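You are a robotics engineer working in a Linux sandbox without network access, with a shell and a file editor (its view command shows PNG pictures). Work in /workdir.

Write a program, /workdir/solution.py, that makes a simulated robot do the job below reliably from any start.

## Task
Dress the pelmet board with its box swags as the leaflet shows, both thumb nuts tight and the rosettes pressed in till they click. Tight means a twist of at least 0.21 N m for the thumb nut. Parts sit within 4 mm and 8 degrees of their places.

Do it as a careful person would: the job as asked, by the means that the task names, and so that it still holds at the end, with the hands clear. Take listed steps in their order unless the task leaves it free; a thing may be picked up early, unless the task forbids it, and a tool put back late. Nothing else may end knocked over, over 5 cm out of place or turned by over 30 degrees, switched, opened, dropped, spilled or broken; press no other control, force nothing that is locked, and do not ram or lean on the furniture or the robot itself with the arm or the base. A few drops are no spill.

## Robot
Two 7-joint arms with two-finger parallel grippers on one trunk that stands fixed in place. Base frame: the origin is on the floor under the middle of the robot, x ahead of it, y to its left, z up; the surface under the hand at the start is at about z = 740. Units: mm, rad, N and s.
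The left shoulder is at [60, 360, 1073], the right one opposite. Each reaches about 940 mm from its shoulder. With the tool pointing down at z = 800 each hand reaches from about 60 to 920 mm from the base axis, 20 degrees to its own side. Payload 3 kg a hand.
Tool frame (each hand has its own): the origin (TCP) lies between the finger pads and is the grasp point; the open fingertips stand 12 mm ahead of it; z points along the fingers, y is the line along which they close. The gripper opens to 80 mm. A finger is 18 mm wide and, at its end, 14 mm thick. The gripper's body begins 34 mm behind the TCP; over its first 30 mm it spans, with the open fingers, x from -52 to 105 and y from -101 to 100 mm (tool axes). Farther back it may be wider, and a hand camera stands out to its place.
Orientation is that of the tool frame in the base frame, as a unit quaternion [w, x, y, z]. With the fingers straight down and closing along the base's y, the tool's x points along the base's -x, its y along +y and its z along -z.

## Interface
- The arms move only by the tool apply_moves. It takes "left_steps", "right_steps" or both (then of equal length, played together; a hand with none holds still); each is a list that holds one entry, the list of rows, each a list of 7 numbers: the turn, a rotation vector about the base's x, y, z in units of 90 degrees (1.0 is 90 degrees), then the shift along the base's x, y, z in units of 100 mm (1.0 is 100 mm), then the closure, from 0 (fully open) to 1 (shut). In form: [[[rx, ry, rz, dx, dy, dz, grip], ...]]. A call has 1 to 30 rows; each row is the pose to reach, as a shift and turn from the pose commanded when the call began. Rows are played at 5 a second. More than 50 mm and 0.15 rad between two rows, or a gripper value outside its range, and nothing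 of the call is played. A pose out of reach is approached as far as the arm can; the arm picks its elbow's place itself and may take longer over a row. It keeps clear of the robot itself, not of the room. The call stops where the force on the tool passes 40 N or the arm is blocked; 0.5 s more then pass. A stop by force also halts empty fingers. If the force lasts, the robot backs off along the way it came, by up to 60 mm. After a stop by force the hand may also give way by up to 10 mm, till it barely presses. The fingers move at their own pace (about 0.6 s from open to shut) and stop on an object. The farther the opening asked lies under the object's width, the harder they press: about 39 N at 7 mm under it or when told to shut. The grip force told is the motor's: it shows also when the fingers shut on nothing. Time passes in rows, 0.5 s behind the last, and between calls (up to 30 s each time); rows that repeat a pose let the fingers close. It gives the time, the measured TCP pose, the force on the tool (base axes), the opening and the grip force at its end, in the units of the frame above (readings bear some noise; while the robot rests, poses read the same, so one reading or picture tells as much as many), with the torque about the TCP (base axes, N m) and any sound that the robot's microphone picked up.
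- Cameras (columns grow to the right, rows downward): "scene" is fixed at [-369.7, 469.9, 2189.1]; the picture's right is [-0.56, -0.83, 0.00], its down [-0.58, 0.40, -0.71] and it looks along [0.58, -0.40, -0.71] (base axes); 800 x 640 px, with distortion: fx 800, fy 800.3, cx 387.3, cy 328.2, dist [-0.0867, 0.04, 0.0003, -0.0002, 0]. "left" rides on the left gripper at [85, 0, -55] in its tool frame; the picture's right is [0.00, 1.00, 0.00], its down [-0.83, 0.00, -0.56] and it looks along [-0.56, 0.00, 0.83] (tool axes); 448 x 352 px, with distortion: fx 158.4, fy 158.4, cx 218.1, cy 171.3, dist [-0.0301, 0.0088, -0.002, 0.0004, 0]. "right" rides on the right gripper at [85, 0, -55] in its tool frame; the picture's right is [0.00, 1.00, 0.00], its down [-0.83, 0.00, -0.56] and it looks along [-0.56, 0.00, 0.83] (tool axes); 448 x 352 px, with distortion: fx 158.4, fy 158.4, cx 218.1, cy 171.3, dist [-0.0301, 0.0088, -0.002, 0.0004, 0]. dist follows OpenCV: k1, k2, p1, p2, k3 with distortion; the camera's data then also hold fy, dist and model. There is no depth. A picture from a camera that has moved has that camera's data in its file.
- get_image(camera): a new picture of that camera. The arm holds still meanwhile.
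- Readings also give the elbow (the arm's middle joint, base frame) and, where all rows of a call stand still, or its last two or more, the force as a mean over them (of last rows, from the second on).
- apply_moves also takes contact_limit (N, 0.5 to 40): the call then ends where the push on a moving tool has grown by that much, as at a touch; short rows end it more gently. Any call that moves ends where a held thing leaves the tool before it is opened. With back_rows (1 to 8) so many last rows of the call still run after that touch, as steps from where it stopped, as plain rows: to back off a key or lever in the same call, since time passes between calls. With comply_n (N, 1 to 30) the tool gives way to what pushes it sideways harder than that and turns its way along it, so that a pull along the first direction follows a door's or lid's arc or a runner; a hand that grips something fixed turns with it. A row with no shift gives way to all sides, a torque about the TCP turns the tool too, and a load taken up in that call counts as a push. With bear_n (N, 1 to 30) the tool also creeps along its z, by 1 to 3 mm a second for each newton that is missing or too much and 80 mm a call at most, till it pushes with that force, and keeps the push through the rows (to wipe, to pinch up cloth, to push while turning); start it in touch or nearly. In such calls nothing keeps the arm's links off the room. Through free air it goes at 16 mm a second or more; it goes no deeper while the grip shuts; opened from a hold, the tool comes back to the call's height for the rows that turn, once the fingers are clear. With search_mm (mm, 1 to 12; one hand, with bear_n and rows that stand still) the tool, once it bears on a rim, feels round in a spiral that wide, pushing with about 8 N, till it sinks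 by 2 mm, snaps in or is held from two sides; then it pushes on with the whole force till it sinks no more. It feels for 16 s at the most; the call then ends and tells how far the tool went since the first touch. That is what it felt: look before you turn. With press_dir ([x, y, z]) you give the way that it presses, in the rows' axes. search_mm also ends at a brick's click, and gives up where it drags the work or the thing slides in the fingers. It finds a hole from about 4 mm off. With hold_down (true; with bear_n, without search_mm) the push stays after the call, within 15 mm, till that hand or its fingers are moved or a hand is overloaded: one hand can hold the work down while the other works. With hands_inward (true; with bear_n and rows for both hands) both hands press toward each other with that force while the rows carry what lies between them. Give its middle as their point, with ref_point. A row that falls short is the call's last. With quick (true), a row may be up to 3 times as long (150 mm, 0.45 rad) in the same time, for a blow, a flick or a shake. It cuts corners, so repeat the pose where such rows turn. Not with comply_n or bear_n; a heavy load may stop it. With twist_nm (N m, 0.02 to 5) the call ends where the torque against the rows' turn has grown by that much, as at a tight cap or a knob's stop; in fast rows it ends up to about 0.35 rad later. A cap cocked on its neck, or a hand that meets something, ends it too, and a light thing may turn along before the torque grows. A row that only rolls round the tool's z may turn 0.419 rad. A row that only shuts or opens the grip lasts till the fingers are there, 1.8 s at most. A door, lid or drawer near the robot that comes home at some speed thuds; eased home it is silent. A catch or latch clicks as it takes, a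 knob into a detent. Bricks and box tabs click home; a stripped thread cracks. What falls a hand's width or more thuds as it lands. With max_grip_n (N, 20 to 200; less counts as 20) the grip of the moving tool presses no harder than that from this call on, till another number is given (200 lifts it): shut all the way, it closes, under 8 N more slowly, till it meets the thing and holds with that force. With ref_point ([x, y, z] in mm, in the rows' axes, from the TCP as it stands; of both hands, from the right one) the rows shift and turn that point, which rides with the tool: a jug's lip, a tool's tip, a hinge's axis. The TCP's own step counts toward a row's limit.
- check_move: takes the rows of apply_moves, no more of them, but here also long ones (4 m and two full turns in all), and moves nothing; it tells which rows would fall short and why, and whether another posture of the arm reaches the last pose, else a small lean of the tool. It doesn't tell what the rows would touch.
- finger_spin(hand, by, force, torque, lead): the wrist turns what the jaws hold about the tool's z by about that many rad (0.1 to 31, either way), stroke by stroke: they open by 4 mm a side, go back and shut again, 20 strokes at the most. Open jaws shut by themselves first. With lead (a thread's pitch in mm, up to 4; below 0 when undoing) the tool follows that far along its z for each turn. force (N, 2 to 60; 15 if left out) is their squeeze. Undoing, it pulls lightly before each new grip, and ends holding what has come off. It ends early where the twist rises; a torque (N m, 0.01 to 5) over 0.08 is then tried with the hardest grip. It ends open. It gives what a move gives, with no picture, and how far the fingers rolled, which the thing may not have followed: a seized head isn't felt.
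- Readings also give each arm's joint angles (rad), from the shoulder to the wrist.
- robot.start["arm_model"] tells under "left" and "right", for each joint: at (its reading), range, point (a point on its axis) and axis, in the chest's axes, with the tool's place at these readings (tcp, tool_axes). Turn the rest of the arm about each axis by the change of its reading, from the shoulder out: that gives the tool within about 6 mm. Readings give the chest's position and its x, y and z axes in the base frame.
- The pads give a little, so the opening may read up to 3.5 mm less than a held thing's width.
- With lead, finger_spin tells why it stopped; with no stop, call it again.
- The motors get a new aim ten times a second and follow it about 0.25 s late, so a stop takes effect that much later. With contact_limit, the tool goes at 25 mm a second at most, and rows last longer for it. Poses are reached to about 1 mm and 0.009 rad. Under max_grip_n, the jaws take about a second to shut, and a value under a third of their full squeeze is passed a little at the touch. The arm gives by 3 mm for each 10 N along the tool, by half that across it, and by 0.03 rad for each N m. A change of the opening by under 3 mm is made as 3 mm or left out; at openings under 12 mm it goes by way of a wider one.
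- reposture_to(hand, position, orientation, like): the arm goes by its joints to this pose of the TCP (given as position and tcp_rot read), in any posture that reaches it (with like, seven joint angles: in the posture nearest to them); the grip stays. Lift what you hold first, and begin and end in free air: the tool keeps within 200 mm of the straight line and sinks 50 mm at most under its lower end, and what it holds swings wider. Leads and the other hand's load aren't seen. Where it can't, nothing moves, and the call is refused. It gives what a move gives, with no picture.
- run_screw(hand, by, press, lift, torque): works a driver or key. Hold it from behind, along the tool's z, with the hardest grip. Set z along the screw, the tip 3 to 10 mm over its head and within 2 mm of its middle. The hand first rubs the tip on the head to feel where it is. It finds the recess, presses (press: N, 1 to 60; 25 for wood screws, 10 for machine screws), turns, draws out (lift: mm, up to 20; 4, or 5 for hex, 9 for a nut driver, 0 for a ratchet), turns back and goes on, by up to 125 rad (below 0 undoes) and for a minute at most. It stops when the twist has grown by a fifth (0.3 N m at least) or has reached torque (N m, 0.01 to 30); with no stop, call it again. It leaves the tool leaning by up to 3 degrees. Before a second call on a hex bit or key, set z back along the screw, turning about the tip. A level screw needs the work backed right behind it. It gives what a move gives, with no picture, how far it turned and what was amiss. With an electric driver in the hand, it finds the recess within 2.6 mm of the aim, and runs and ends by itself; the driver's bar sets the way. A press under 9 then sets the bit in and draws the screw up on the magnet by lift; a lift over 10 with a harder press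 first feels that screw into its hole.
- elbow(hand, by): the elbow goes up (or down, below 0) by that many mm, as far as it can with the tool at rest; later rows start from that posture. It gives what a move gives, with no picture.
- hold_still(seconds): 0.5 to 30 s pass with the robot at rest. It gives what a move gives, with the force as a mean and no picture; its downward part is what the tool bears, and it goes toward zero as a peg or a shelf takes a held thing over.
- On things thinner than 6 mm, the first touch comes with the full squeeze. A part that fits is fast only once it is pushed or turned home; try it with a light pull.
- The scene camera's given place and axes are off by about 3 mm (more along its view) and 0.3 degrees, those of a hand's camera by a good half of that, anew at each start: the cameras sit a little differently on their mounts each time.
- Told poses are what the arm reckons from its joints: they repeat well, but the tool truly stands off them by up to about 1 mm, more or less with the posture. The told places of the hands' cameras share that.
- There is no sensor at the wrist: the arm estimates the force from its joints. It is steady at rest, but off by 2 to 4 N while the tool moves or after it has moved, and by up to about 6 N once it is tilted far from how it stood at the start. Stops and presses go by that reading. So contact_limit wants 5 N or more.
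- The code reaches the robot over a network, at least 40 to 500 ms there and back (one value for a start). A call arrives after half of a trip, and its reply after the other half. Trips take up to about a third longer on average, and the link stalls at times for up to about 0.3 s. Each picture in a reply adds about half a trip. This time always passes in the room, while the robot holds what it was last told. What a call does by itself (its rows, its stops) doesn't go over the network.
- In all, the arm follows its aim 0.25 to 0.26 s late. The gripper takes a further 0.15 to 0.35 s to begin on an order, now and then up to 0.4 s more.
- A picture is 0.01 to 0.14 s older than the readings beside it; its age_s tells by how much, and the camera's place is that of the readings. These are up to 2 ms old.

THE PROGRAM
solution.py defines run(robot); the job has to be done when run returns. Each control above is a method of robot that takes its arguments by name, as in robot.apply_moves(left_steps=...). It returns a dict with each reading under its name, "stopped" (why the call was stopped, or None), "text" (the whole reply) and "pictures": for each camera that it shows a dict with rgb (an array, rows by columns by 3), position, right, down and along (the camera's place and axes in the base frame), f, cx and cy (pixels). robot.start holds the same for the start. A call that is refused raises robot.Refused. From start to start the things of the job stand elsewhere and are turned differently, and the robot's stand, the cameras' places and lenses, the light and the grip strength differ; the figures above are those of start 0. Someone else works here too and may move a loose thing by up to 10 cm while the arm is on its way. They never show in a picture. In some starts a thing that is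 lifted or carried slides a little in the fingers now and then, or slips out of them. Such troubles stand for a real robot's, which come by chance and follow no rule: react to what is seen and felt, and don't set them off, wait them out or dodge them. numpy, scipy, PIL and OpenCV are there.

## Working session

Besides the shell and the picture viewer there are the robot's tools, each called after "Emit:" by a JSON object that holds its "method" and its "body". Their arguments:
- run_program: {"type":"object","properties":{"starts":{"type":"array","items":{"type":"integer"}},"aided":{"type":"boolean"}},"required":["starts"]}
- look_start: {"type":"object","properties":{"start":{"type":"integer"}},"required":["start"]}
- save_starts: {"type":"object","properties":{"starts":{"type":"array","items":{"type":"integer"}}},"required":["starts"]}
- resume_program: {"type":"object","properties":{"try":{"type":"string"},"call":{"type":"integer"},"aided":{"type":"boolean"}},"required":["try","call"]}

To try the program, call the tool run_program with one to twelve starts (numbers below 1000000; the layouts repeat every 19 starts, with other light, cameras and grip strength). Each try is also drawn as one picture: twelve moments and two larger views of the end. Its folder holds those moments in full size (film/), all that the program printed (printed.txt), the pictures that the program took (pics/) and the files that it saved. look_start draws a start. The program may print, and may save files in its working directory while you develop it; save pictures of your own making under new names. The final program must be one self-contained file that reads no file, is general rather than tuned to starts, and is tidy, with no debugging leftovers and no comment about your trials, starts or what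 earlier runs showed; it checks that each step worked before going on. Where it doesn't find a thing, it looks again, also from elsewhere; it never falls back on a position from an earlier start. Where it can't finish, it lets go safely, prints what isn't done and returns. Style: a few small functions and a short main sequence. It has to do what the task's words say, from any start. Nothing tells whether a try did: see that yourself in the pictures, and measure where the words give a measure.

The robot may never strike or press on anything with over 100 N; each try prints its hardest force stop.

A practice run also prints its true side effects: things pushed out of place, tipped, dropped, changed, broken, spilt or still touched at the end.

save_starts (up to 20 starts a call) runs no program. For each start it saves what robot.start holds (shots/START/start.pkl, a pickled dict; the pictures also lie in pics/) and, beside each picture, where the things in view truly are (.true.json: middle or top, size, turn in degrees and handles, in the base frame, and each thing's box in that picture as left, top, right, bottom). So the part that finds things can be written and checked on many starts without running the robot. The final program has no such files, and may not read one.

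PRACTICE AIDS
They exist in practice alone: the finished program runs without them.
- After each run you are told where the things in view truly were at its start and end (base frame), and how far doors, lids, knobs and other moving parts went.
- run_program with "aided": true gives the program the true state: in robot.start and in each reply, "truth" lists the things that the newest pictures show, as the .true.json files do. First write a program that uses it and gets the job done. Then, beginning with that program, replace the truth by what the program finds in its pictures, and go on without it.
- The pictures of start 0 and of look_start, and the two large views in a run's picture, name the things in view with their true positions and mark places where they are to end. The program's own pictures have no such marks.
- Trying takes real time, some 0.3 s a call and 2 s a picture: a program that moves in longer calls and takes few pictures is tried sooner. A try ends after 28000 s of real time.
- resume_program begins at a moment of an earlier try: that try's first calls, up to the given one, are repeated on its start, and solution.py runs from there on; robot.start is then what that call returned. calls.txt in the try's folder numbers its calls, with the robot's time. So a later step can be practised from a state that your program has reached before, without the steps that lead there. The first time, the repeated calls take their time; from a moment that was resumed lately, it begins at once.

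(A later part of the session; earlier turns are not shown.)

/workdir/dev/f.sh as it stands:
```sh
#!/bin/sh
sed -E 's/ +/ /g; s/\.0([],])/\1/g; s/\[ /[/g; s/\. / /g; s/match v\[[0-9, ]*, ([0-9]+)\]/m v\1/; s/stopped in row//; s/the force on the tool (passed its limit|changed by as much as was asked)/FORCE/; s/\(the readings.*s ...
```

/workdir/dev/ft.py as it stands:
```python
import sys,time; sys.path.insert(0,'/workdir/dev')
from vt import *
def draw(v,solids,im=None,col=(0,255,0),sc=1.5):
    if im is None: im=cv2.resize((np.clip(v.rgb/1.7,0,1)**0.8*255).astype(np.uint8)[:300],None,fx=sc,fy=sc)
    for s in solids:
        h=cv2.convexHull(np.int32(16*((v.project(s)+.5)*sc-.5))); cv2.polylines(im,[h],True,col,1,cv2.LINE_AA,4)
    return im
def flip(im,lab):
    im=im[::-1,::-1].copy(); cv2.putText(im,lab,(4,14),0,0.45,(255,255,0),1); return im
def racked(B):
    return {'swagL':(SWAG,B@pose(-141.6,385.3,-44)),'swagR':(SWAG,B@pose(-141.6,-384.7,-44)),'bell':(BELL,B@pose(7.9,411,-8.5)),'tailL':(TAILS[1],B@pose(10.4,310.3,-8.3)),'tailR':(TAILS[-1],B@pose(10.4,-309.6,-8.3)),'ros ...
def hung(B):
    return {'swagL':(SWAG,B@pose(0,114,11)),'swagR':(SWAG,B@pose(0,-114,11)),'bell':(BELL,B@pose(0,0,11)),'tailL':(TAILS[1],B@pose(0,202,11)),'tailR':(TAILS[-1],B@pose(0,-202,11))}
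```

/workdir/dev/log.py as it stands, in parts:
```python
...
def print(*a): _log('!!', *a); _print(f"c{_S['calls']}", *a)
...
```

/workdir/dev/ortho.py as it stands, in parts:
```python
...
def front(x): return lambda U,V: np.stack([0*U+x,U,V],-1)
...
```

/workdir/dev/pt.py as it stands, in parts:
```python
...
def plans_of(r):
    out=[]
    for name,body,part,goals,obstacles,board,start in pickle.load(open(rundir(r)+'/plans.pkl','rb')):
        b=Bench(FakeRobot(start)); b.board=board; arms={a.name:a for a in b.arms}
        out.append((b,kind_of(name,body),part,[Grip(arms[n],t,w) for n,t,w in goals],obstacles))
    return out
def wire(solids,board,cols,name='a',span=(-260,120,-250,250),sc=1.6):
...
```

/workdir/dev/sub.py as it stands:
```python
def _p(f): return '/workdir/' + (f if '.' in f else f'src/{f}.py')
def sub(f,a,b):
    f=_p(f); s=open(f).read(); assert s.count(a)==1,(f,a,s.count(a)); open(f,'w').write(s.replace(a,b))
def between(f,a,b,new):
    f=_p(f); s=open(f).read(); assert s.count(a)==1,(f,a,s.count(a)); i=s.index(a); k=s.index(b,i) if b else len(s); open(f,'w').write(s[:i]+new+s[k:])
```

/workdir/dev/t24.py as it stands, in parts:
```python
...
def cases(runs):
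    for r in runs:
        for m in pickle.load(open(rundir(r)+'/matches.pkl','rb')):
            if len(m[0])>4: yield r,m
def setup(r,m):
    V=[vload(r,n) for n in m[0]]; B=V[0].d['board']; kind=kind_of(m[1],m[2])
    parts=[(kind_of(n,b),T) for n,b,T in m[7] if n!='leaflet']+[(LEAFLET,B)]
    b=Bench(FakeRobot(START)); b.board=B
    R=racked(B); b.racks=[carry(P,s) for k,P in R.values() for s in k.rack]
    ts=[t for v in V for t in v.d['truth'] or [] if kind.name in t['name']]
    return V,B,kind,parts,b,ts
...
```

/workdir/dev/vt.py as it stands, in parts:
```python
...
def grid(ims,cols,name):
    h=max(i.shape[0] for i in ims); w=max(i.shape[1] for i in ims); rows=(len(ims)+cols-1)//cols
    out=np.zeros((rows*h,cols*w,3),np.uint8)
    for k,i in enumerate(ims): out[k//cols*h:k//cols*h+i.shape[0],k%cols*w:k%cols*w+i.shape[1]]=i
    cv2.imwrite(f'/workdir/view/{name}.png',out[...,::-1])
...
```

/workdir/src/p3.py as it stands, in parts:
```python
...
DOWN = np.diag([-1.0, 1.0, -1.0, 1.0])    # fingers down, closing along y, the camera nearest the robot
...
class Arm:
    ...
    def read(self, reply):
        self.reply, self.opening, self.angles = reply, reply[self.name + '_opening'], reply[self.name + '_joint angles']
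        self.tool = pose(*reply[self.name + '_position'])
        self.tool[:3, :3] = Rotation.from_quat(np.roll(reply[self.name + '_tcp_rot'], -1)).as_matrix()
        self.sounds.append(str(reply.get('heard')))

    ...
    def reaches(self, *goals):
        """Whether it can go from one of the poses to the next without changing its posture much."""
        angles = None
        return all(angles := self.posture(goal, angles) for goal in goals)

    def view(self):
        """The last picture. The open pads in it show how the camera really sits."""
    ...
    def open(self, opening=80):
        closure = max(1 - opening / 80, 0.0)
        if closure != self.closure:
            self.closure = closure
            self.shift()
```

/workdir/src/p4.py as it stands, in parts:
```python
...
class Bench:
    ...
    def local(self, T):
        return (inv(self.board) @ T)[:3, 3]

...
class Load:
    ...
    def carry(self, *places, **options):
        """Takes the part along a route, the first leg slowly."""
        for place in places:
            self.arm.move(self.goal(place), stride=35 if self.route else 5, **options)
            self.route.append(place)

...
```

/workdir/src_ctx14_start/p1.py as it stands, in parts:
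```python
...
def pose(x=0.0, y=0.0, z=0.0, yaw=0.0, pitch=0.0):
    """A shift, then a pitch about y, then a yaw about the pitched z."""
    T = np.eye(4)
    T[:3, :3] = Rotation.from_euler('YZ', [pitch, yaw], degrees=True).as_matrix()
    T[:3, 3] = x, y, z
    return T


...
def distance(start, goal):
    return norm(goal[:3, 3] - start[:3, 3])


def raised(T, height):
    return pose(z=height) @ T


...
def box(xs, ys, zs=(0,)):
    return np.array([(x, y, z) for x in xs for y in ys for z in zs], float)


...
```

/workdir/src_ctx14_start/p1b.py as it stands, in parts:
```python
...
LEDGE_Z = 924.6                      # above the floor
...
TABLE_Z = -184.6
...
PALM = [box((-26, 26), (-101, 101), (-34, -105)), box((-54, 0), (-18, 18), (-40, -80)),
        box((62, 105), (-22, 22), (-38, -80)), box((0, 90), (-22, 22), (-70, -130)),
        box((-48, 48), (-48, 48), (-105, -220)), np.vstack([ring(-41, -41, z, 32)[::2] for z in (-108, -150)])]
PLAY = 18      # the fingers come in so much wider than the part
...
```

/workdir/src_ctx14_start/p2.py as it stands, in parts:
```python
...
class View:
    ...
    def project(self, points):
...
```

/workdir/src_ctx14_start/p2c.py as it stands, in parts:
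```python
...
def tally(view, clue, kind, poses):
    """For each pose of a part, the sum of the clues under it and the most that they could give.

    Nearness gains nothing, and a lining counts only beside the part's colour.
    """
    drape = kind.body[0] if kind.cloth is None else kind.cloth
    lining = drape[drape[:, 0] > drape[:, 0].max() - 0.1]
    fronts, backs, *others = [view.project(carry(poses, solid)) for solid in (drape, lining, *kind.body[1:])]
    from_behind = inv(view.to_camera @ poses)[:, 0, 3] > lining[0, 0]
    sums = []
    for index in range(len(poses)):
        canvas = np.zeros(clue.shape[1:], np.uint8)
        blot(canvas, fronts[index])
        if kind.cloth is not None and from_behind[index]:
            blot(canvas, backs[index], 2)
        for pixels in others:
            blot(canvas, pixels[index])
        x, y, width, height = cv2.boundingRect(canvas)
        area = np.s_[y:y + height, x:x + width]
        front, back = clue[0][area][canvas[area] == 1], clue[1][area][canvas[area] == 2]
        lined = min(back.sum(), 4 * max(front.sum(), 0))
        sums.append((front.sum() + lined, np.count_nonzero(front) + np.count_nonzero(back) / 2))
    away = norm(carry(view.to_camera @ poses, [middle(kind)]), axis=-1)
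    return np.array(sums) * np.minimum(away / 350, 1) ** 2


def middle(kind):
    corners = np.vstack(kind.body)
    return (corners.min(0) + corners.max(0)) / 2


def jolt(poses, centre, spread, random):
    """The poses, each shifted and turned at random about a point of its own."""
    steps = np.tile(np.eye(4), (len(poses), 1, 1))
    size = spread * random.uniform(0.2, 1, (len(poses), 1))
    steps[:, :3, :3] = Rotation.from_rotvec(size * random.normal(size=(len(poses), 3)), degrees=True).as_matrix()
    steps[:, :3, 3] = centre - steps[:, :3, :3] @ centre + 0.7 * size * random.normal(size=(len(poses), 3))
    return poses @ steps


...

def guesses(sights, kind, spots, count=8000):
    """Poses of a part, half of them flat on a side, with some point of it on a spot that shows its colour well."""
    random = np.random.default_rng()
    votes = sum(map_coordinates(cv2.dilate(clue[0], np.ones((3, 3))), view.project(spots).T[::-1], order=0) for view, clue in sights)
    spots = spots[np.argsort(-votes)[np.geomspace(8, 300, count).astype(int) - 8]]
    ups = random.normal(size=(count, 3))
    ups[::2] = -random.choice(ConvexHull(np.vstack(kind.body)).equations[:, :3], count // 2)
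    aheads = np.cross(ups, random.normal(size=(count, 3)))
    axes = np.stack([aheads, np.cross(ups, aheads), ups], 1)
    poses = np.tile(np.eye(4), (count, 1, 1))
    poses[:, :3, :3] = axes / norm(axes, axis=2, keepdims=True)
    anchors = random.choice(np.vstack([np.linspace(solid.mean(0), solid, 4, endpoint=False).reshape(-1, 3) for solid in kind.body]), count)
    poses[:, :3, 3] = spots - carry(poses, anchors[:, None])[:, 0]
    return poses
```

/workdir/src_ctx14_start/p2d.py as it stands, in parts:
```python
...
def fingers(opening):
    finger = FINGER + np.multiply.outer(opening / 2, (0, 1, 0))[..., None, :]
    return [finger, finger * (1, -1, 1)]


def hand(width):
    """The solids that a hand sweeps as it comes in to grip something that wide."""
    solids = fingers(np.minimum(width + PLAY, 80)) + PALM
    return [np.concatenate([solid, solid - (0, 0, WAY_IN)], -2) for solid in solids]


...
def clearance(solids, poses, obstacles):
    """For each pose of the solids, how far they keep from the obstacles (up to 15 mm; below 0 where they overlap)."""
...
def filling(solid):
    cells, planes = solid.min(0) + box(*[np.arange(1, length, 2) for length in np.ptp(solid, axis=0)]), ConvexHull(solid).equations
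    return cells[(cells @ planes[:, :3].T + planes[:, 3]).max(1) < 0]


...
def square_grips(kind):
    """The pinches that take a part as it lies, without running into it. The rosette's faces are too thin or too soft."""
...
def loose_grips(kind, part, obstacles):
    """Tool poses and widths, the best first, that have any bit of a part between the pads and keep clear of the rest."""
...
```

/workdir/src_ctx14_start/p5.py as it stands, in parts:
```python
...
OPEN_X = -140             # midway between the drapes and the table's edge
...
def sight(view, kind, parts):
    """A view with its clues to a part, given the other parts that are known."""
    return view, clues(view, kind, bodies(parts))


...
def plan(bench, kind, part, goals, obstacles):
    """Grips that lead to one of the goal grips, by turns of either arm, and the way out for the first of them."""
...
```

View /workdir/view/a.png

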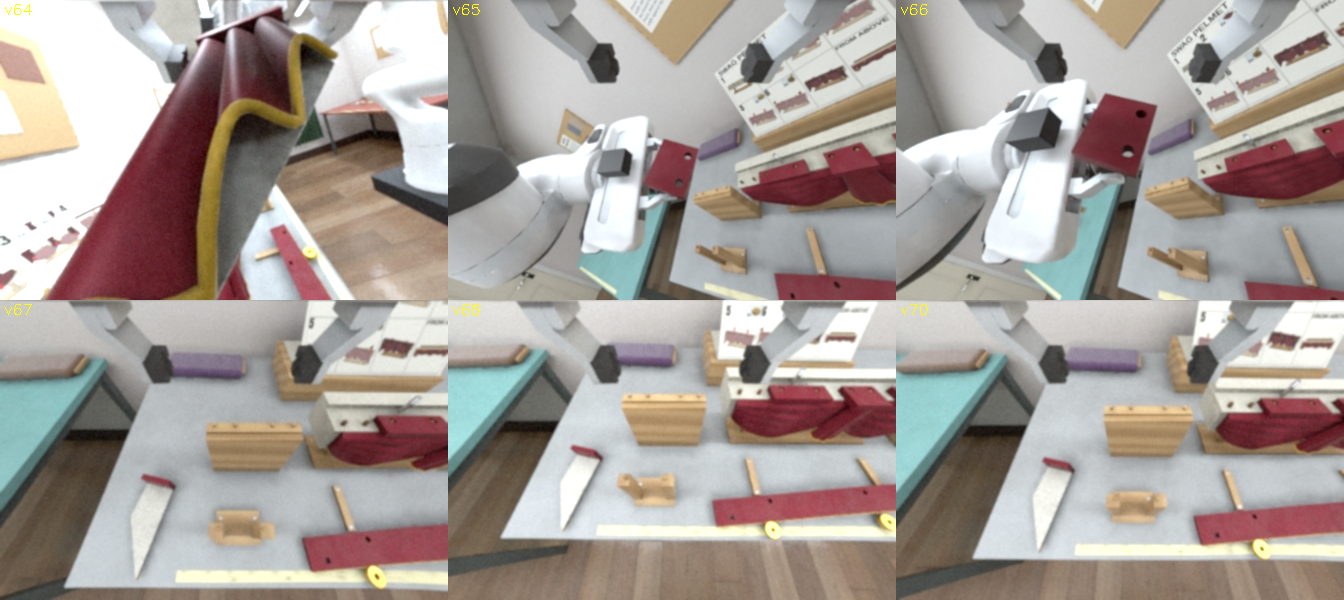

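```bash
cd /workdir/dev; cat t25.sh; cat t25.py | head -50; cat t19.py | head -30
```

```text
cd /workdir/dev; python3 t25.py 0 > /tmp/o0 2>&1 & python3 t25.py 1 > /tmp/o1 2>&1; wait; cat /tmp/o0 /tmp/o1 | sort > /tmp/$1; cat /tmp/$1 | sed -E 's/ +/ /g; s/\.([] ])/\1/g'
import os; os.environ['OMP_NUM_THREADS']=os.environ['OPENBLAS_NUM_THREADS']='1'
from t24 import *
cv2.setNumThreads(1)
SET={'064_start9':(45,55),'064_start3':(38,61,83,103,114,136),'064_start1':(45,78),'064_start15':(43,),'064_start2':(45,78),'064_start5':(61,84),'064_start7':(40,),'064_start8':(40,62),
 '063_start0':(25,40),'063_start1':(27,73),'063_start3':(25,),'063_start4':(25,46),'063_start5':(25,),'063_start6':(25,),'062_start213':(9,28,58)}
SET={'066_start1':(40,63,77),'066_start2':(45,56),'066_start3':(43,),'066_start5':(51,),'066_start6':(40,),'066_start15':(40,82),'063_start4':(25,),'064_start9':(45,),'063_start0':(25,),'064_start3':(136,)}
C=[(r,m) for r,m in cases(SET) if m[0][-1] in SET[r]]
k=int(sys.argv[1])
for r,m in C[k::2]: redo(r,m)
from vt import *
import sys
def wire(v,body,T,pad=14,size=300,lab=''):
    im=(np.clip(v.rgb/1.7,0,1)**0.8*255).astype(np.uint8); P=[v.project(carry(T,s)) for s in body]; A=np.vstack(P)
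    c=(A.min(0)+A.max(0))/2; h=int(np.ptp(A,axis=0).max()/2+pad); x0,y0=(c-h).astype(int); sc=size/(2*h)
    im=cv2.warpAffine(im,np.float32([[sc,0,(0.5-x0)*sc-.5],[0,sc,(0.5-y0)*sc-.5]]),(size,size),flags=cv2.INTER_CUBIC)
    for p in P: cv2.polylines(im,[cv2.convexHull(np.int32(((p-(x0,y0)+.5)*sc-.5)*16))],True,(0,255,255),1,cv2.LINE_AA,4)
    im=im[::-1,::-1].copy(); cv2.putText(im,lab,(4,14),0,0.45,(255,0,0),1); return im
if __name__=='__main__':
    r='058_start221'; M=pickle.load(open(f'{rundir(r)}/matches.pkl','rb')); ims=[]
    for m in M:
        if m[0][-1] in (81,98):
            for n in m[0][-3:]+[m[0][-1]+1]: ims.append(wire(vload(r,n),m[2],m[4],lab=f'v{n}'))
    grid(ims,4,'a')
```

```bash
cd /workdir/dev; cat t24.py; sed -n 1,45p ../src/p2.py
```

```text
from pt import *
START=plans_of('047_start1')[0][0].arms[0].robot.start
def cases(runs):
    for r in runs:
        for m in pickle.load(open(rundir(r)+'/matches.pkl','rb')):
            if len(m[0])>4: yield r,m
def setup(r,m):
    V=[vload(r,n) for n in m[0]]; B=V[0].d['board']; kind=kind_of(m[1],m[2])
    parts=[(kind_of(n,b),T) for n,b,T in m[7] if n!='leaflet']+[(LEAFLET,B)]
    b=Bench(FakeRobot(START)); b.board=B
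    R=racked(B); b.racks=[carry(P,s) for k,P in R.values() for s in k.rack]
    ts=[t for v in V for t in v.d['truth'] or [] if kind.name in t['name']]
    return V,B,kind,parts,b,ts
def truth_of(ts,parts,kind,B):
    known=[carry(T,middle(k))[0] for k,T in parts if k.name==kind.name]
    ts=[t for t in ts if all(norm(t['centre']-c)>25 for c in known)]
    if not ts: return None
    t=min(ts,key=lambda t:t['centre'][2]); return carry(inv(B),t['centre'])[0],t['tilt']
def redo(r,m):
    V,B,kind,parts,b,ts=setup(r,m)
    spots = carry(B, box(range(-240, 120, 10), range(-620, 620, 10), np.arange(TABLE_Z, 50, 10)))
    S=[sight(v,kind,parts) for v in V]; t=time.time()
    T0,q0=match(S[:4],kind,guesses(S[:4],kind,spots),b.obstacles(parts))
    T,q=match(S,kind,np.r_[turns(kind,T0),guesses(S,kind,spots)],b.obstacles(parts))
    c=carry(inv(B)@T,middle(kind))[0]; c0=carry(inv(B)@T0,middle(kind))[0]; tr=truth_of(ts,parts,kind,B); tilt=np.degrees(np.arccos(T[2,2]))
    print(r[:3],r[9:],m[0][-1],kind.name[:4],'q %.2f/%.2f'%(q0,q),c.round(0),'t%.0f'%tilt, 'none' if tr is None else 'err %.0f/%.0f dt %.0f'%(norm(c0-tr[0]),norm(c-tr[0]),tilt-tr[1]),flush=True)
    return V,S,T,kind
if __name__=='__main__':
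    r='064_start9'; m=next(cases([r]))[1]; V,B,kind,parts,b,ts=setup(r,m); ims=[]
    for v in V[1:3]+V[4:]:
        c=sight(v,kind,parts)[1]; a=raw(r,v.n,1.1); k=np.uint8(np.dstack([128+127*c[0]]*3))[:290][::-1,::-1]
        ims+= [a,cv2.resize(k,None,fx=1.1,fy=1.1)]
    grid(ims[2:],4,'a')


# ---------------------------------------------------------------- vision

# Mixes of red, green and blue that bring a colour out, and the range of tint that tells it from the rest.
COLOURS = {'red': (1, -1.3, 0), 'lit red': (1, -0.9, 0), 'gold': (0, 1, -1.3), 'lit gold': (0, 1, -0.8),
           'gilt': (-0.8, 1.6, -0.8), 'brown': (1, 0, -1.6), 'dark': (-0.3, -0.4, -0.3)}
TINTS = {'red': (0.05, 0.25), 'gold': (0, 0.12), 'gilt': (0.01, 0.06), 'brown': (-0.15, 0.1)}
LAST_ROW = 288    # the gripper's body hides the rows below

# How far a guess may be off: x, y, z in mm, then about x, y, z in degrees.
LYING = 4, 4, 1, 0.05, 0.05, 3
FIXED = 2, 2, 1, 0.05, 0.05, 0.1
SHIFTED = 3, 3, 3, 0.01, 0.01, 0.01
SHAKY = 2, 2, 1, 2, 2, 4
SEATED = 1, 1, 3, 0.5, 0.5, 1
HELD = 2, 0.4, 1, 0.5, 2, 0.7
FIRM = 0.05, 0.2, 0.05, 0.2, 0.05, 0.5

Fit = namedtuple('Fit', 'pose shares')


def camera_pose(picture):
    return framed(picture['position'], [picture['right'], picture['down'], picture['along']])


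class View:
    """A picture of a hand camera, balanced on the white body of the gripper."""

    def __init__(self, picture, eye_shift=(0, 0, 0), in_front=()):
        self.to_camera, self.in_front = inv(pose(*eye_shift) @ camera_pose(picture)), list(in_front)
        self.focal = np.array([picture['f'], picture['fy']])
        self.centre = np.array([picture['cx'], picture['cy']])
        self.dist = picture['dist']
        rgb = np.asarray(picture['rgb'], np.float32)
        white = rgb[310:345, 100:350].mean((0, 1))
        self.rgb = cv2.GaussianBlur(rgb / white * white.mean() / np.median(rgb[:LAST_ROW]), (0, 0), 0.6)

    def project(self, points):
        c = carry(self.to_camera, points)
        x, y = np.moveaxis(c[..., :2] / np.maximum(c[..., 2:], 1), -1, 0).clip(-2, 2)
        k1, k2, p1, p2, k3 = self.dist
        r = x * x + y * y
        bend = 1 + r * (k1 + r * (k2 + r * k3))
        return np.stack([x * bend + 2 * p1 * x * y + p2 * (r + 2 * x * x),
```

```bash
cd /workdir/dev; cat > t31.py <<'EOF'
from t24 import *
r='070_start229'; m=[m for _,m in cases([r]) if m[0][-1]==76][0]
V,B,kind,parts,b,ts=setup(r,m); print([(k.name,(inv(B)@T)[:3,3].round(0)) for k,T in parts])
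S=[sight(v,kind,parts) for v in V]
spots = carry(B, box(range(-240, 120, 10), range(-620, 620, 10), np.arange(TABLE_Z, 50, 10)))
votes = sum(map_coordinates(cv2.dilate(clue[0], np.ones((3, 3))), view.project(spots).T[::-1], order=0) for view, clue in S[:4])
o=np.argsort(-votes); print(np.c_[carry(inv(B),spots[o[[0,3,8,20,50,100,200,290]]]),votes[o[[0,3,8,20,50,100,200,290]]]])
ims=[]
for v,c in S[:2]:
    ims+=[raw(r,v.n,1)]+[np.uint8(np.dstack([128+127*k]*3))[:290][::-1,::-1].copy() for k in c]
grid(ims,3,'a')
EOF
python3 t31.py
```

```text
[('swag', array([  0., 114.,  11.])), ('swag', array([  -0., -114.,   11.])), ('bell', array([ 1., -0., 11.])), ('cover strip', array([-147.,   18., -165.])), ('thumb nut', array([-195., -109., -171.])), ('thumb nut', array([-209.,  140., -171.])), ('cover strip', array([-148.,   19., -165.])), ('thumb nut', array([-195., -108., -171.])), ('thumb nut', array([-210.,  139., -171.])), ('tail', array([   9., -309.,   -8.])), ('rosette', array([  48., -476., -102.])), ('rosette', array([  47., -404., -102.])), ('leaflet', array([0., 0., 0.]))]
[[ -60.    530.   -114.6     2.  ]
 [ -70.    510.    -94.6     2.  ]
 [ -60.    550.   -114.6     2.  ]
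 [ -30.    610.   -174.6     2.  ]
 [ -50.    560.   -134.6     2.  ]
 [ -80.    510.    -64.6     1.  ]
 [ -20.   -620.    -64.6     0.38]
 [ -30.      0.    -74.6     0.  ]]
```

View /workdir/view/a.png

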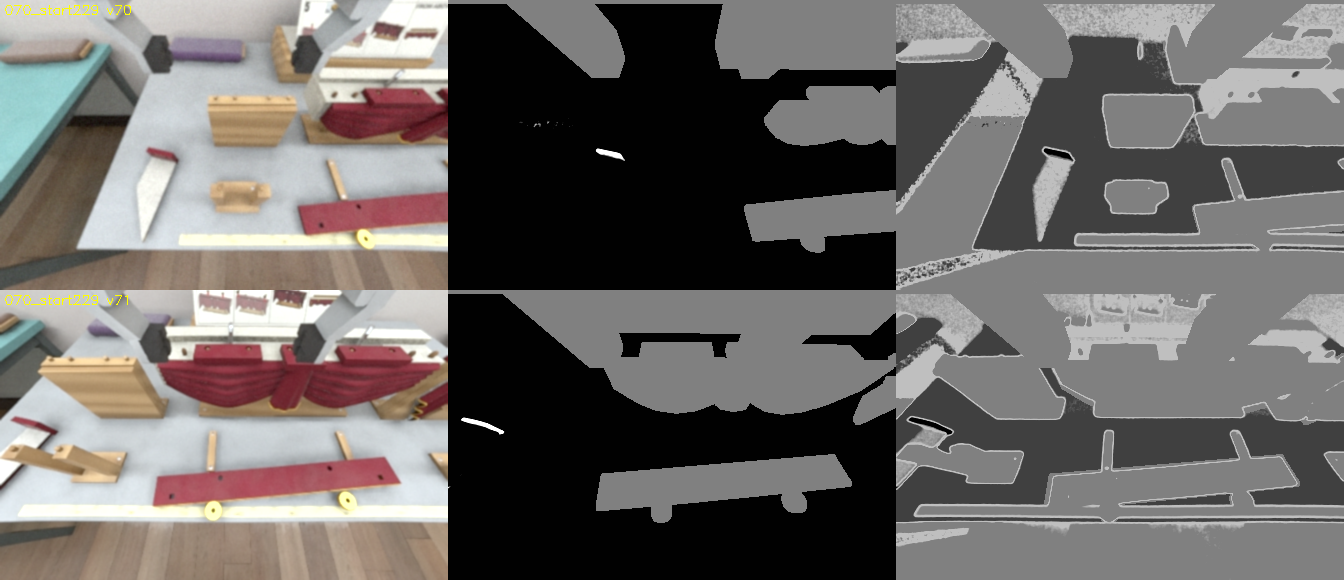

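```bash
cd /workdir; cat > /tmp/e4.py <<'EOF'
import sys; sys.path.insert(0,'/workdir/dev')
from sub import *
sub('p2c', "lined = min(back.sum(), 4 * max(front.sum(), 0))", "lined = min(back.sum(), 4 * front.clip(0).sum())")
sub('p2c', "def guesses(sights, kind, spots, count=8000):", "def guesses(sights, kind, spots, count=32000):")
sub('p2c', '''"""Poses of a part, half of them flat on a side, with some point of it on a spot that shows its colour well."""''', '''"""Poses of a part, many of them flat on the table, with some point of it on a spot that shows its colour well."""''')
sub('p2c', '''[:, 0]
    return poses''', '''[:, 0]
    over_table = carry(poses, np.vstack(kind.body))[..., 2].min(1) - LEDGE_Z - TABLE_Z
    return poses[np.argsort(np.maximum(over_table, -4 * over_table) * random.uniform(size=count))[:count // 4]]''')
EOF
python3 /tmp/e4.py; cd dev; sed -i "s/^C=\[/SET.update({'070_start229':(40,76,86),'070_start231':(48,)})\nC=[/" t25.py; time sh t25.sh n14a
```

```text
063 0 25 swag q 0.92/0.93 [-131 181 -164] t82 err 3/3 dt 1
063 4 25 swag q 0.08/0.08 [-329 389 -114] t43 err 815/815 dt -36
064 3 136 tail q 0.57/0.63 [-154 -200 -169] t69 err 40/5 dt -0
064 9 45 tail q 0.75/0.83 [-114 -129 -128] t92 err 3/7 dt 2
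066 1 40 tail q 0.74/0.67 [ -87 200 -142] t91 err 5/4 dt 1
066 1 63 tail q 0.67/0.64 [ -96 -180 -143] t100 err 7/5 dt -4
066 1 77 tail q 0.43/0.54 [-149 -560 -163] t88 err 8/5 dt -2
066 15 40 tail q 0.61/0.61 [-130 241 -128] t99 err 4/4 dt -1
066 15 82 tail q 0.69/0.69 [-145 148 -141] t90 err 2/5 dt -5
066 2 45 tail q 0.61/0.61 [-117 -140 -137] t103 err 4/7 dt -6
066 2 56 tail q 0.57/0.18 [-136 -140 -137] t91 err 62/64 dt -14
066 3 43 tail q 0.50/0.63 [ -58 84 -102] t178 err 3/2 dt -2
066 5 51 tail q 0.62/0.51 [-185 122 -79] t159 err 15/13 dt -16
066 6 40 tail q 0.65/0.54 [ -98 223 -146] t87 err 5/6 dt -3
070 229 40 tail q 0.70/0.77 [ -51 126 -151] t92 none
070 229 76 tail q 0.28/0.28 [-126 576 -159] t87 none
070 229 86 tail q 0.29/0.27 [-125 576 -159] t87 none
070 231 48 tail q 0.86/0.81 [ -31 -243 -177] t66 none
real	3m27.537s
user	6m40.187s
sys	0m0.889s
```

```bash
cd /tmp; ls -t | head -12; for f in $(ls -t | grep -vE "^(o0|o1|n14a|e[0-9]|bash)" | head -4); do [ -f $f ] && grep -lE "066 2" $f && grep -E "066 2|063 4|066 1 77" $f; done
```

```text
bash_jobs.1000
bash_tool_8cc75097-fbc2-4821-86b7-e94dfd553f5f
n14a
o0
o1
e4.py
e3.py
e2.py
e1.py
new3
c.py
new2
new3
063 4 25 swag q 0.07/0.08 [-291.  349.  -88.] t50 err 882/848 dt -29
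066 1 77 tail q 0.19/0.29 [-145. -565. -161.] t88 err 17/7 dt -2
066 2 45 tail q 0.61/0.60 [-118. -138. -137.] t105 err 3/7 dt -4
066 2 56 tail q 0.56/0.16 [-134. -140. -137.] t95 err 61/62 dt -10
```

```bash
cd /workdir/dev; cat pt.py | head -50; cat t27.py | head -40
```

```text
import sys,time,os; sys.path.insert(0,'/workdir/dev')
from ft import *
exec(''.join(open(f'/workdir/src/{n}.py').read() for n in ('p3','p4','p5','p6')))
class FakeRobot:
    def __init__(s,start): s.start=start
def kind_of(name,body):
    for k in (SWAG,BELL,TAILS[1],TAILS[-1],STRIP,NUT,ROSETTE):
        if k.name==name and k.body[0].shape==body[0].shape and np.allclose(k.body[0],body[0],atol=8): return k
def plans_of(r):
    out=[]
    for name,body,part,goals,obstacles,board,start in pickle.load(open(rundir(r)+'/plans.pkl','rb')):
        b=Bench(FakeRobot(start)); b.board=board; arms={a.name:a for a in b.arms}
        out.append((b,kind_of(name,body),part,[Grip(arms[n],t,w) for n,t,w in goals],obstacles))
    return out
def wire(solids,board,cols,name='a',span=(-260,120,-250,250),sc=1.6):
    ims=[]
    x0,x1,y0,y1=span
    for proj,size in ((lambda p:np.c_[y1-p[:,1],x1-p[:,0]],(y1-y0,x1-x0)),(lambda p:np.c_[p[:,0]-x0,180-p[:,2]],(x1-x0,380))):
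        im=np.full((int(size[1]*sc),int(size[0]*sc),3),255,np.uint8)
        for ss,c in zip(solids,cols):
            for s in ss:
                h=cv2.convexHull(np.int32(16*sc*proj(carry(inv(board),s)))); cv2.polylines(im,[h],True,c,1,cv2.LINE_AA,4)
        ims.append(im)
    return ims
import os; os.environ['OMP_NUM_THREADS']=os.environ['OPENBLAS_NUM_THREADS']='1'
from pt import *
CASES=[(f'{s}{"ab"[i]}',*p) for s in (0,1,2,3,4,5,6,7,8,9,10,12) for i,p in enumerate(plans_of(f'065_start{s}')) if (s,i)!=(3,1)]
CASES=[(n,b,k,p,g,[o for o in obs if not any(o.shape==s.shape and np.allclose(o,carry(p,s)) for s in k.body)]) for n,b,k,p,g,obs in CASES]
def label(n,b,kind,part):
    L=inv(b.board)@part; return '%3s %s %s'%(n,carry(L,middle(kind))[0].round(0).astype(int),{0:'back' if L[2,0]<0 else 'face',1:'edge',2:'head'}[abs(L[2,:3]).argmax()])
if __name__=='__main__':
  for n,b,kind,part,goals,obs in CASES[int(sys.argv[1])::2]:
    tools,widths,firm=square_grips(kind); free=clearance(hand(widths),part@tools,obs); ok=(free>1)&((part@tools)[:,2,2]<-0.3)
    L=loose_grips(kind,part,obs)
    into=box([OPEN_X-b.local(part@pose(*middle(kind)))[0]],(0,-50,50),(5,25))
    reach=[any(a.reaches(part@t) for a in b.arms) for t,w in L[:8]]
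    outs=[any(way_out(b,kind,part,Grip(a,t,w,True),obs,1,into) for a in b.arms) for t,w in L[:8]]
    try: c,r=plan(b,kind,part,goals,obs); res='LOOSE' if c[0].loose else 'chain%d'%len(c)
    except Trouble: res='NONE'
    print(label(n,b,kind,part),res,'sq best %.0f n %d'%(free.max(),ok.sum()),'loose',len(L),'reach',sum(reach),'out',sum(outs),'self %.0f'%clearance(kind.body,part[None],obs)[0],flush=True)
```

```bash
cd /workdir/dev; cat > t32.py <<'EOF'
from pt import *
b,kind,part,goals,obs=plans_of('070_start231')[0]
print((inv(b.board)@part).round(2))
tools,widths,firm=square_grips(kind); free=clearance(hand(widths),part@tools,obs); up=-(part@tools)[:,2,2]
print('square best',np.sort(free[up>0.3])[::-1][:5], 'self',clearance(kind.body,part[None],obs))
L=loose_grips(kind,part,obs); print(len(L))
into=box([OPEN_X-b.local(part@pose(*middle(kind)))[0]],(0,-50,50),(5,25))
for t,w in L[:5]:
    T=inv(b.board)@part@t; print(T[:3,3].round(0),T[:3,2].round(2),T[:3,0].round(2),round(w),[a.reaches(part@t) for a in b.arms])
    tool=part@t; s=[]
    for back,out in product((20,),into@b.board[:3,:3].T):
        first = pose(*-back * tool[:3, 2]) @ part
        route = [first, pose(*out) @ first]
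        way = np.array([pose(*out * share) @ first for share in (0, 0.3, 0.6)] + [raised(route[1], z) for z in range(0, 250, 20)])
        room = clearance(kind.body, way, obs); s.append('%.0f/%.0f/%.0f'%(room.min(),room[4:].min(),clearance(hand(w), way @ t, obs).min()))
    print('   ',s)
S=[obs,[carry(part,s) for s in kind.body]]+([[carry(part@L[0][0],s) for s in fingers(L[0][1])+PALM]] if L else [])
ims=wire(S,b.board,[(90,90,90),(255,0,0),(0,0,255)],span=(-260,120,-480,20),sc=1.3)
grid(ims+[raw('070_start231',47,1.4)],3,'a')
EOF
python3 t32.py
```

```text
[[   0.64   -0.75    0.17   -8.81]
 [   0.22    0.39    0.9  -164.67]
 [  -0.74   -0.54    0.41 -152.77]
 [   0.      0.      0.      1.  ]]
square best [-10.08 -10.15 -10.31 -10.4  -10.4 ] self [-2.89]
0
```

View /workdir/view/a.png

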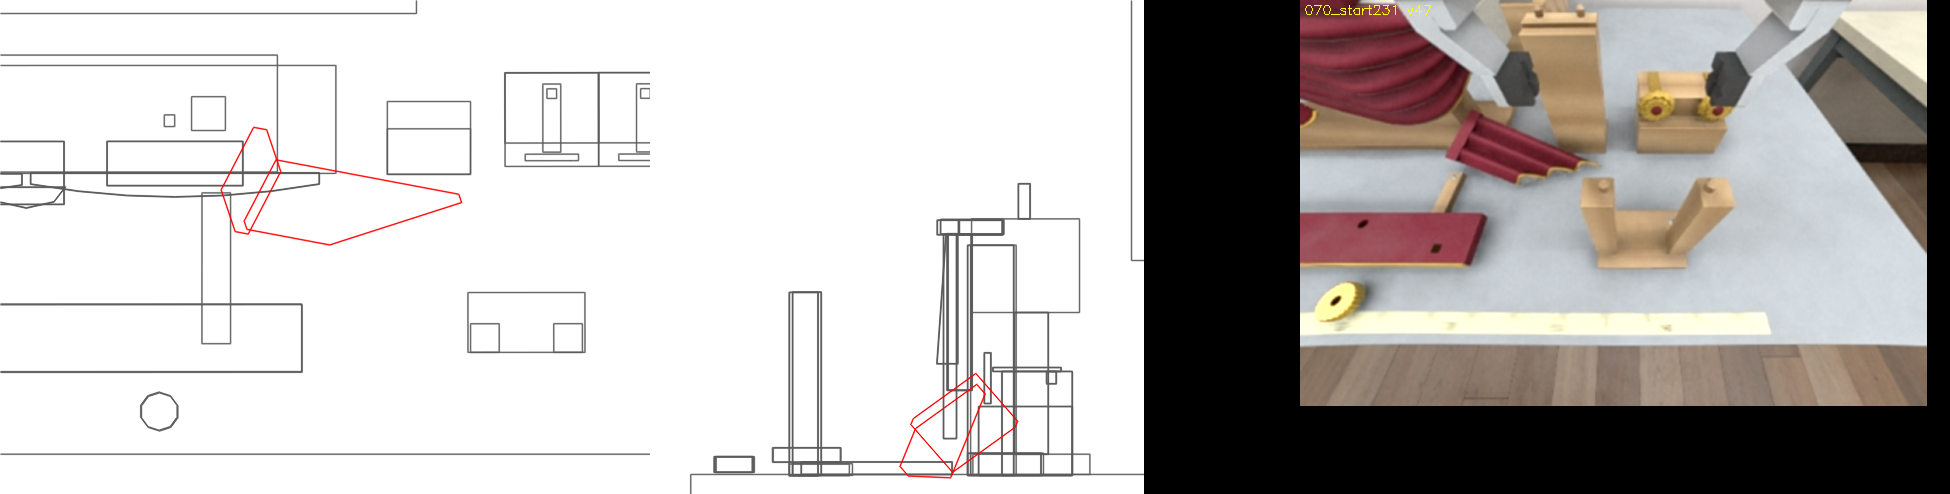

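```bash
cd /workdir; grep -nE "^==|^!!|thud|passed its" runs/070_start234/log.txt | dev/f.sh 150 | sed -n 12,44p; awk '/== set_rosette \[-1\]/{p=1} p' runs/070_start234/log.txt | head -16 | dev/f.sh 160
```

```text
165:== set_nut [-1] call 359
176:== tighten [-1] call 382
184:== set_nut [1] call 395
191:!!  4 (right hand): the held thing left the tool; 5 more tries
203:== tighten [1] call 429
212:== set_rosette [1] call 444
219: c461 t1549 r move/apply_ [-120.91 140.46 77.83 0.09 -6.07 -0.16] F [-0.6, -1.8, -1.2] o 0.0 thud row 14 (right hand): the held thing left the too
220:!!  14 (right hand): the held thing left the tool; 5 more tries
221: c462 t1551 r open/apply_ [-121.01 140.36 77.43 0.21 -6.07 -0.16] F [-0.2, -1.4, -1.2] o 21.0 thud, thud 
235: c495 t1632 r move/apply_ [-121.5 39.96 77.49 -0.14 -5.85 -0.16] F [-0.1, -2.6, -1.2] o 0.0 thud row 9 (right hand): the held thing left the tool 
236:!!  9 (right hand): the held thing left the tool; 4 more tries
256: c546 t1803 l open/apply_ [-194.53 16.42 -127.3 -1.11 0.36 153.21] F [0.5, 0.3, 1.4] o 8.8 row 2 (left hand): FORCE at 40 N  
271:== press_rosette [1] call 578
275:== set_rosette [-1] call 587
291:!! the rosette is not to be found on the bench; 5 more tries
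305:!! the rosette lies out of reach; 4 more tries
319:!! the rosette lies out of reach; 3 more tries
333:!! the rosette is not to be found on the bench; 2 more tries
349:!! the rosette lies out of reach; 1 more tries
363:!! the rosette lies out of reach; 0 more tries
364:!! Gave up: the rosette lies out of reach Not done: the right rosette, pressing it in
== set_rosette [-1] call 587
 c590 t1912 r open/apply_ [-335.7 -410.01 257.83 -0.26 -0 -0.05] F [-0.1, -1.3, -1.1] o 79.4 
 c592 v119 search [-147.2 -458.5 1.2] [0 0.5 0 ] | [-147.5 -314.4 0.1] [0 0.4 0 ] | [-147.3 -342.2 -0 ] [0 0.3 0 ]
 c594 t1920 l open/apply_ [-338.78 709.68 256.92 0.08 -0.11 0.41] F [1.2, 0.1, 1.1] o 80.1 
 c596 v120 search [-149.5 381.8 -0.7] [0 0.6 0.1] | [-150.2 287.4 -0.9] [0 0.4 0.2] | [-149.5 456.1 -1.9] [0 0.6 0 ]
 c599 v121 search [-165.9 -403.6 -0.6] [0.1 0.4 0 ] | [-162.6 -438.2 -0.3] [0.1 0 0.5] | [-158.7 -347 -0.7] [0.1 0.5 0 ]
 c602 v122 search [-167.1 441.2 -0.6] [0.2 0.5 0 ] | [-159.9 351.2 -0.3] [0.1 0.5 0 ] | [-167.2 401.4 -0.1] [0.1 0.5 0 ]
 c605 v123 search [-144.2 -482.4 1 ] [0 0.7 0 ] | [-144 -395.6 -1 ] [0 0.5 0 ] | [-144.3 -325.6 -0.7] [0 0.5 0 ]
 c608 v124 search [-145.6 481.6 -0.6] [0 0.6 0 ] | [-145.5 339.6 0.3] [0.1 0.4 0 ] | [-145.6 436 -0 ] [0 0.5 0 ]
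 c610 v125 search [-50.2 275.9 20.7] [0.2 0.4 0.6] | [-63.2 252.8 41.4] [0.3 0.2 0 ] | [-59 297.6 20.1] [0.3 0 0.3]
 c610 v125 search [-47.9 282.3 18.8] [0.3 0.2 0.4] | [-77.2 264.9 41.1] [0.1 0.5 0.3] | [-39.9 261.6 19.9] [0.4 0 0.4]
 c610 v125 search [-76.9 264.6 40.7] [0.1 0.5 0.3] | [-61.9 250.4 40.5] [0.3 0.1 0.4] | [-45.2 281 20.1] [0.2 0.2 0.2]
 c610 v125 search [-154.3 361.8 0.5] [0.1 0.5 0 ] | [-154.4 392.5 0.4] [0.1 0.5 0 ] | [-160.9 416.3 0.2] [0.1 0.5 0 ]
 c617 v128 search [-158.5 -458.3 2 ] [0 0.5 0 ] | [-157 -347.7 -0.2] [0 0 0.5] | [-153.3 -276.2 -0.5] [0 0.5 0 ]
 c617 m v128 q 0.04 centre [-70 27 -12.] up [-0.24 -0.88 -0.42] 13s
 c628 m v131 q 0.14 centre [-14 33 -104.] up [-0.01 -0.97 -0.23] 19s
```

```bash
cd /workdir/dev; cat par.sh; cat > t33.py <<'EOF'
import os; os.environ['OMP_NUM_THREADS']=os.environ['OPENBLAS_NUM_THREADS']='1'
from pt import *
import glob
C=[]
for r in sorted(glob.glob('/workdir/runs/0[567]*')):
    n=os.path.basename(r)
    if n<'057' or n[:3]=='065' or not os.path.exists(r+'/plans.pkl'): continue
    log=open(r+'/log.txt').read().split('\n'); seq=[l for l in log if 'PLAN' in l or ('lies out of reach' in l and 'nut' not in l and 'Gave' not in l)]
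    try: P=plans_of(n)
    except Exception as e: continue
    last=None
    for l,p in zip(seq,P):
        if 'PLAN' not in l and p[1] is not None and (last is None or distance(last,p[2])>15): C.append((n,*p)); last=p[2]
def label(n,b,kind,part):
    L=inv(b.board)@part; return '%s %s %s up %s'%(n[:3]+n[9:],kind.name[:4],carry(L,middle(kind))[0].round(0).astype(int),L[2,:3].round(1))
def presses(b,kind,part,obs):
    cells=carry(part,np.vstack([filling(s) for s in kind.body])); cells=cells[np.argsort(-cells[:,2])]
    tops=cells[np.unique((cells[:,:2]//8),axis=0,return_index=True)[1]]
    turns=[b.board[:3,:3]@(pose(yaw=a)@pose(pitch=-lean,yaw=yaw)@DOWN)[:3,:3] for a in (-40,-20,0,20,40) for lean in (0,12,24,36,50) for yaw in (0,180,30,-30,90,-90)]
    T=np.tile(np.eye(4),(len(tops),len(turns),1,1)); T[:,:,:3,:3]=turns; T[:,:,:3,3]=tops[:,None]-12*np.array(turns)[:,:,2]+(0,0,2)
    T=T.reshape(-1,4,4); room=clearance(hand(-PLAY),T,obs); 
    d=norm(T[:,:2,3]+12*T[:,:2,2]-cells[:,:2].mean(0),axis=1); ok=room>2
    return T[ok],d[ok],room.max()
if __name__=='__main__':
  for n,b,kind,part,goals,obs in C[int(sys.argv[1])::2]:
    try: c,r=plan(b,kind,part,goals,obs); res='LOOSE' if c[0].loose else 'chain%d'%len(c)
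    except Trouble: res='NONE'
    T,d,best=presses(b,kind,part,obs)
    print(label(n,b,kind,part),res,'press n',len(T),'best room %.0f'%best,'nearest COM %.0f'%(d.min() if len(d) else -1),flush=True)
EOF
time sh par.sh t33.py
```

```text
cd /workdir/dev; python3 $1 0 > /tmp/o0 2>&1 & python3 $1 1 > /tmp/o1 2>&1; wait; cat /tmp/o0 /tmp/o1 | sort -n | sed -E 's/ +/ /g; s/\.([] ])/\1/g'
0630 swag [ -36 57 -169] up [-0.9 0 0.3] NONE press n 2944 best room 15 nearest COM 12
0631 swag [ -83 -173 -166] up [-1 -0 0] LOOSE press n 15166 best room 15 nearest COM 4
0633 swag [ -49 166 -164] up [-1 -0 0.2] NONE press n 5992 best room 15 nearest COM 2
0634 swag [ 83 -139 -19] up [0.4 0.1 0.9] NONE press n 13998 best room 15 nearest COM 2
0634 swag [ 85 -113 -31] up [0.5 0 0.9] NONE press n 11645 best room 15 nearest COM 2
0635 swag [ 87 -139 -17] up [0.4 0.1 0.9] NONE press n 14179 best room 15 nearest COM 4
0636 swag [ 84 -117 -77] up [0.6 0.1 0.8] NONE press n 2124 best room 15 nearest COM 7
0636 swag [ 84 -82 -76] up [0.6 0.1 0.8] NONE press n 2132 best room 15 nearest COM 7
0642 tail [ -7 -174 -174] up [-0.8 -0.4 0.4] NONE press n 2 best room 6 nearest COM 55
0648 tail [ -33 130 -174] up [-0.9 0.4 0.3] NONE press n 50 best room 12 nearest COM 34
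06315 swag [ 79 -114 -32] up [0.5 0 0.9] NONE press n 11809 best room 15 nearest COM 4
06315 swag [ 103 -105 -58] up [ 0.7 0 -0.7] NONE press n 2668 best room 15 nearest COM 25
06415 tail [ -58 231 -152] up [0 1 0.1] NONE press n 2119 best room 15 nearest COM 5
06615 tail [-144 149 -137] up [ 1 -0.1 -0.1] NONE press n 19324 best room 15 nearest COM 3
058216 tail [ -34 245 -177] up [-0.8 0.5 0.4] NONE press n 61 best room 11 nearest COM 21
058221 rose [-115 -486 -154] up [1 0.1 0.1] LOOSE press n 410 best room 15 nearest COM 2
060213 rose [ -65 238 -171] up [-0.3 -0.9 -0.1] LOOSE press n 214 best room 15 nearest COM 6
070231 tail [ -32 -243 -177] up [-0.7 -0.5 0.4] NONE press n 101 best room 9 nearest COM 19
070234 rose [ 2 15 -118] up [-0.5 -0.8 -0.3] NONE press n 0 best room -1 nearest COM -1
070234 rose [ 49 8 -133] up [ 0.8 -0.6 -0 ] NONE press n 0 best room -10 nearest COM -1
070234 rose [ 50 6 -134] up [ 0.8 -0.4 0.4] NONE press n 0 best room -10 nearest COM -1
070234 rose [ -15 8 -118] up [0.4 0.5 0.8] NONE press n 0 best room -5 nearest COM -1
real	6m59.569s
user	13m2.380s
sys	0m12.562s
```

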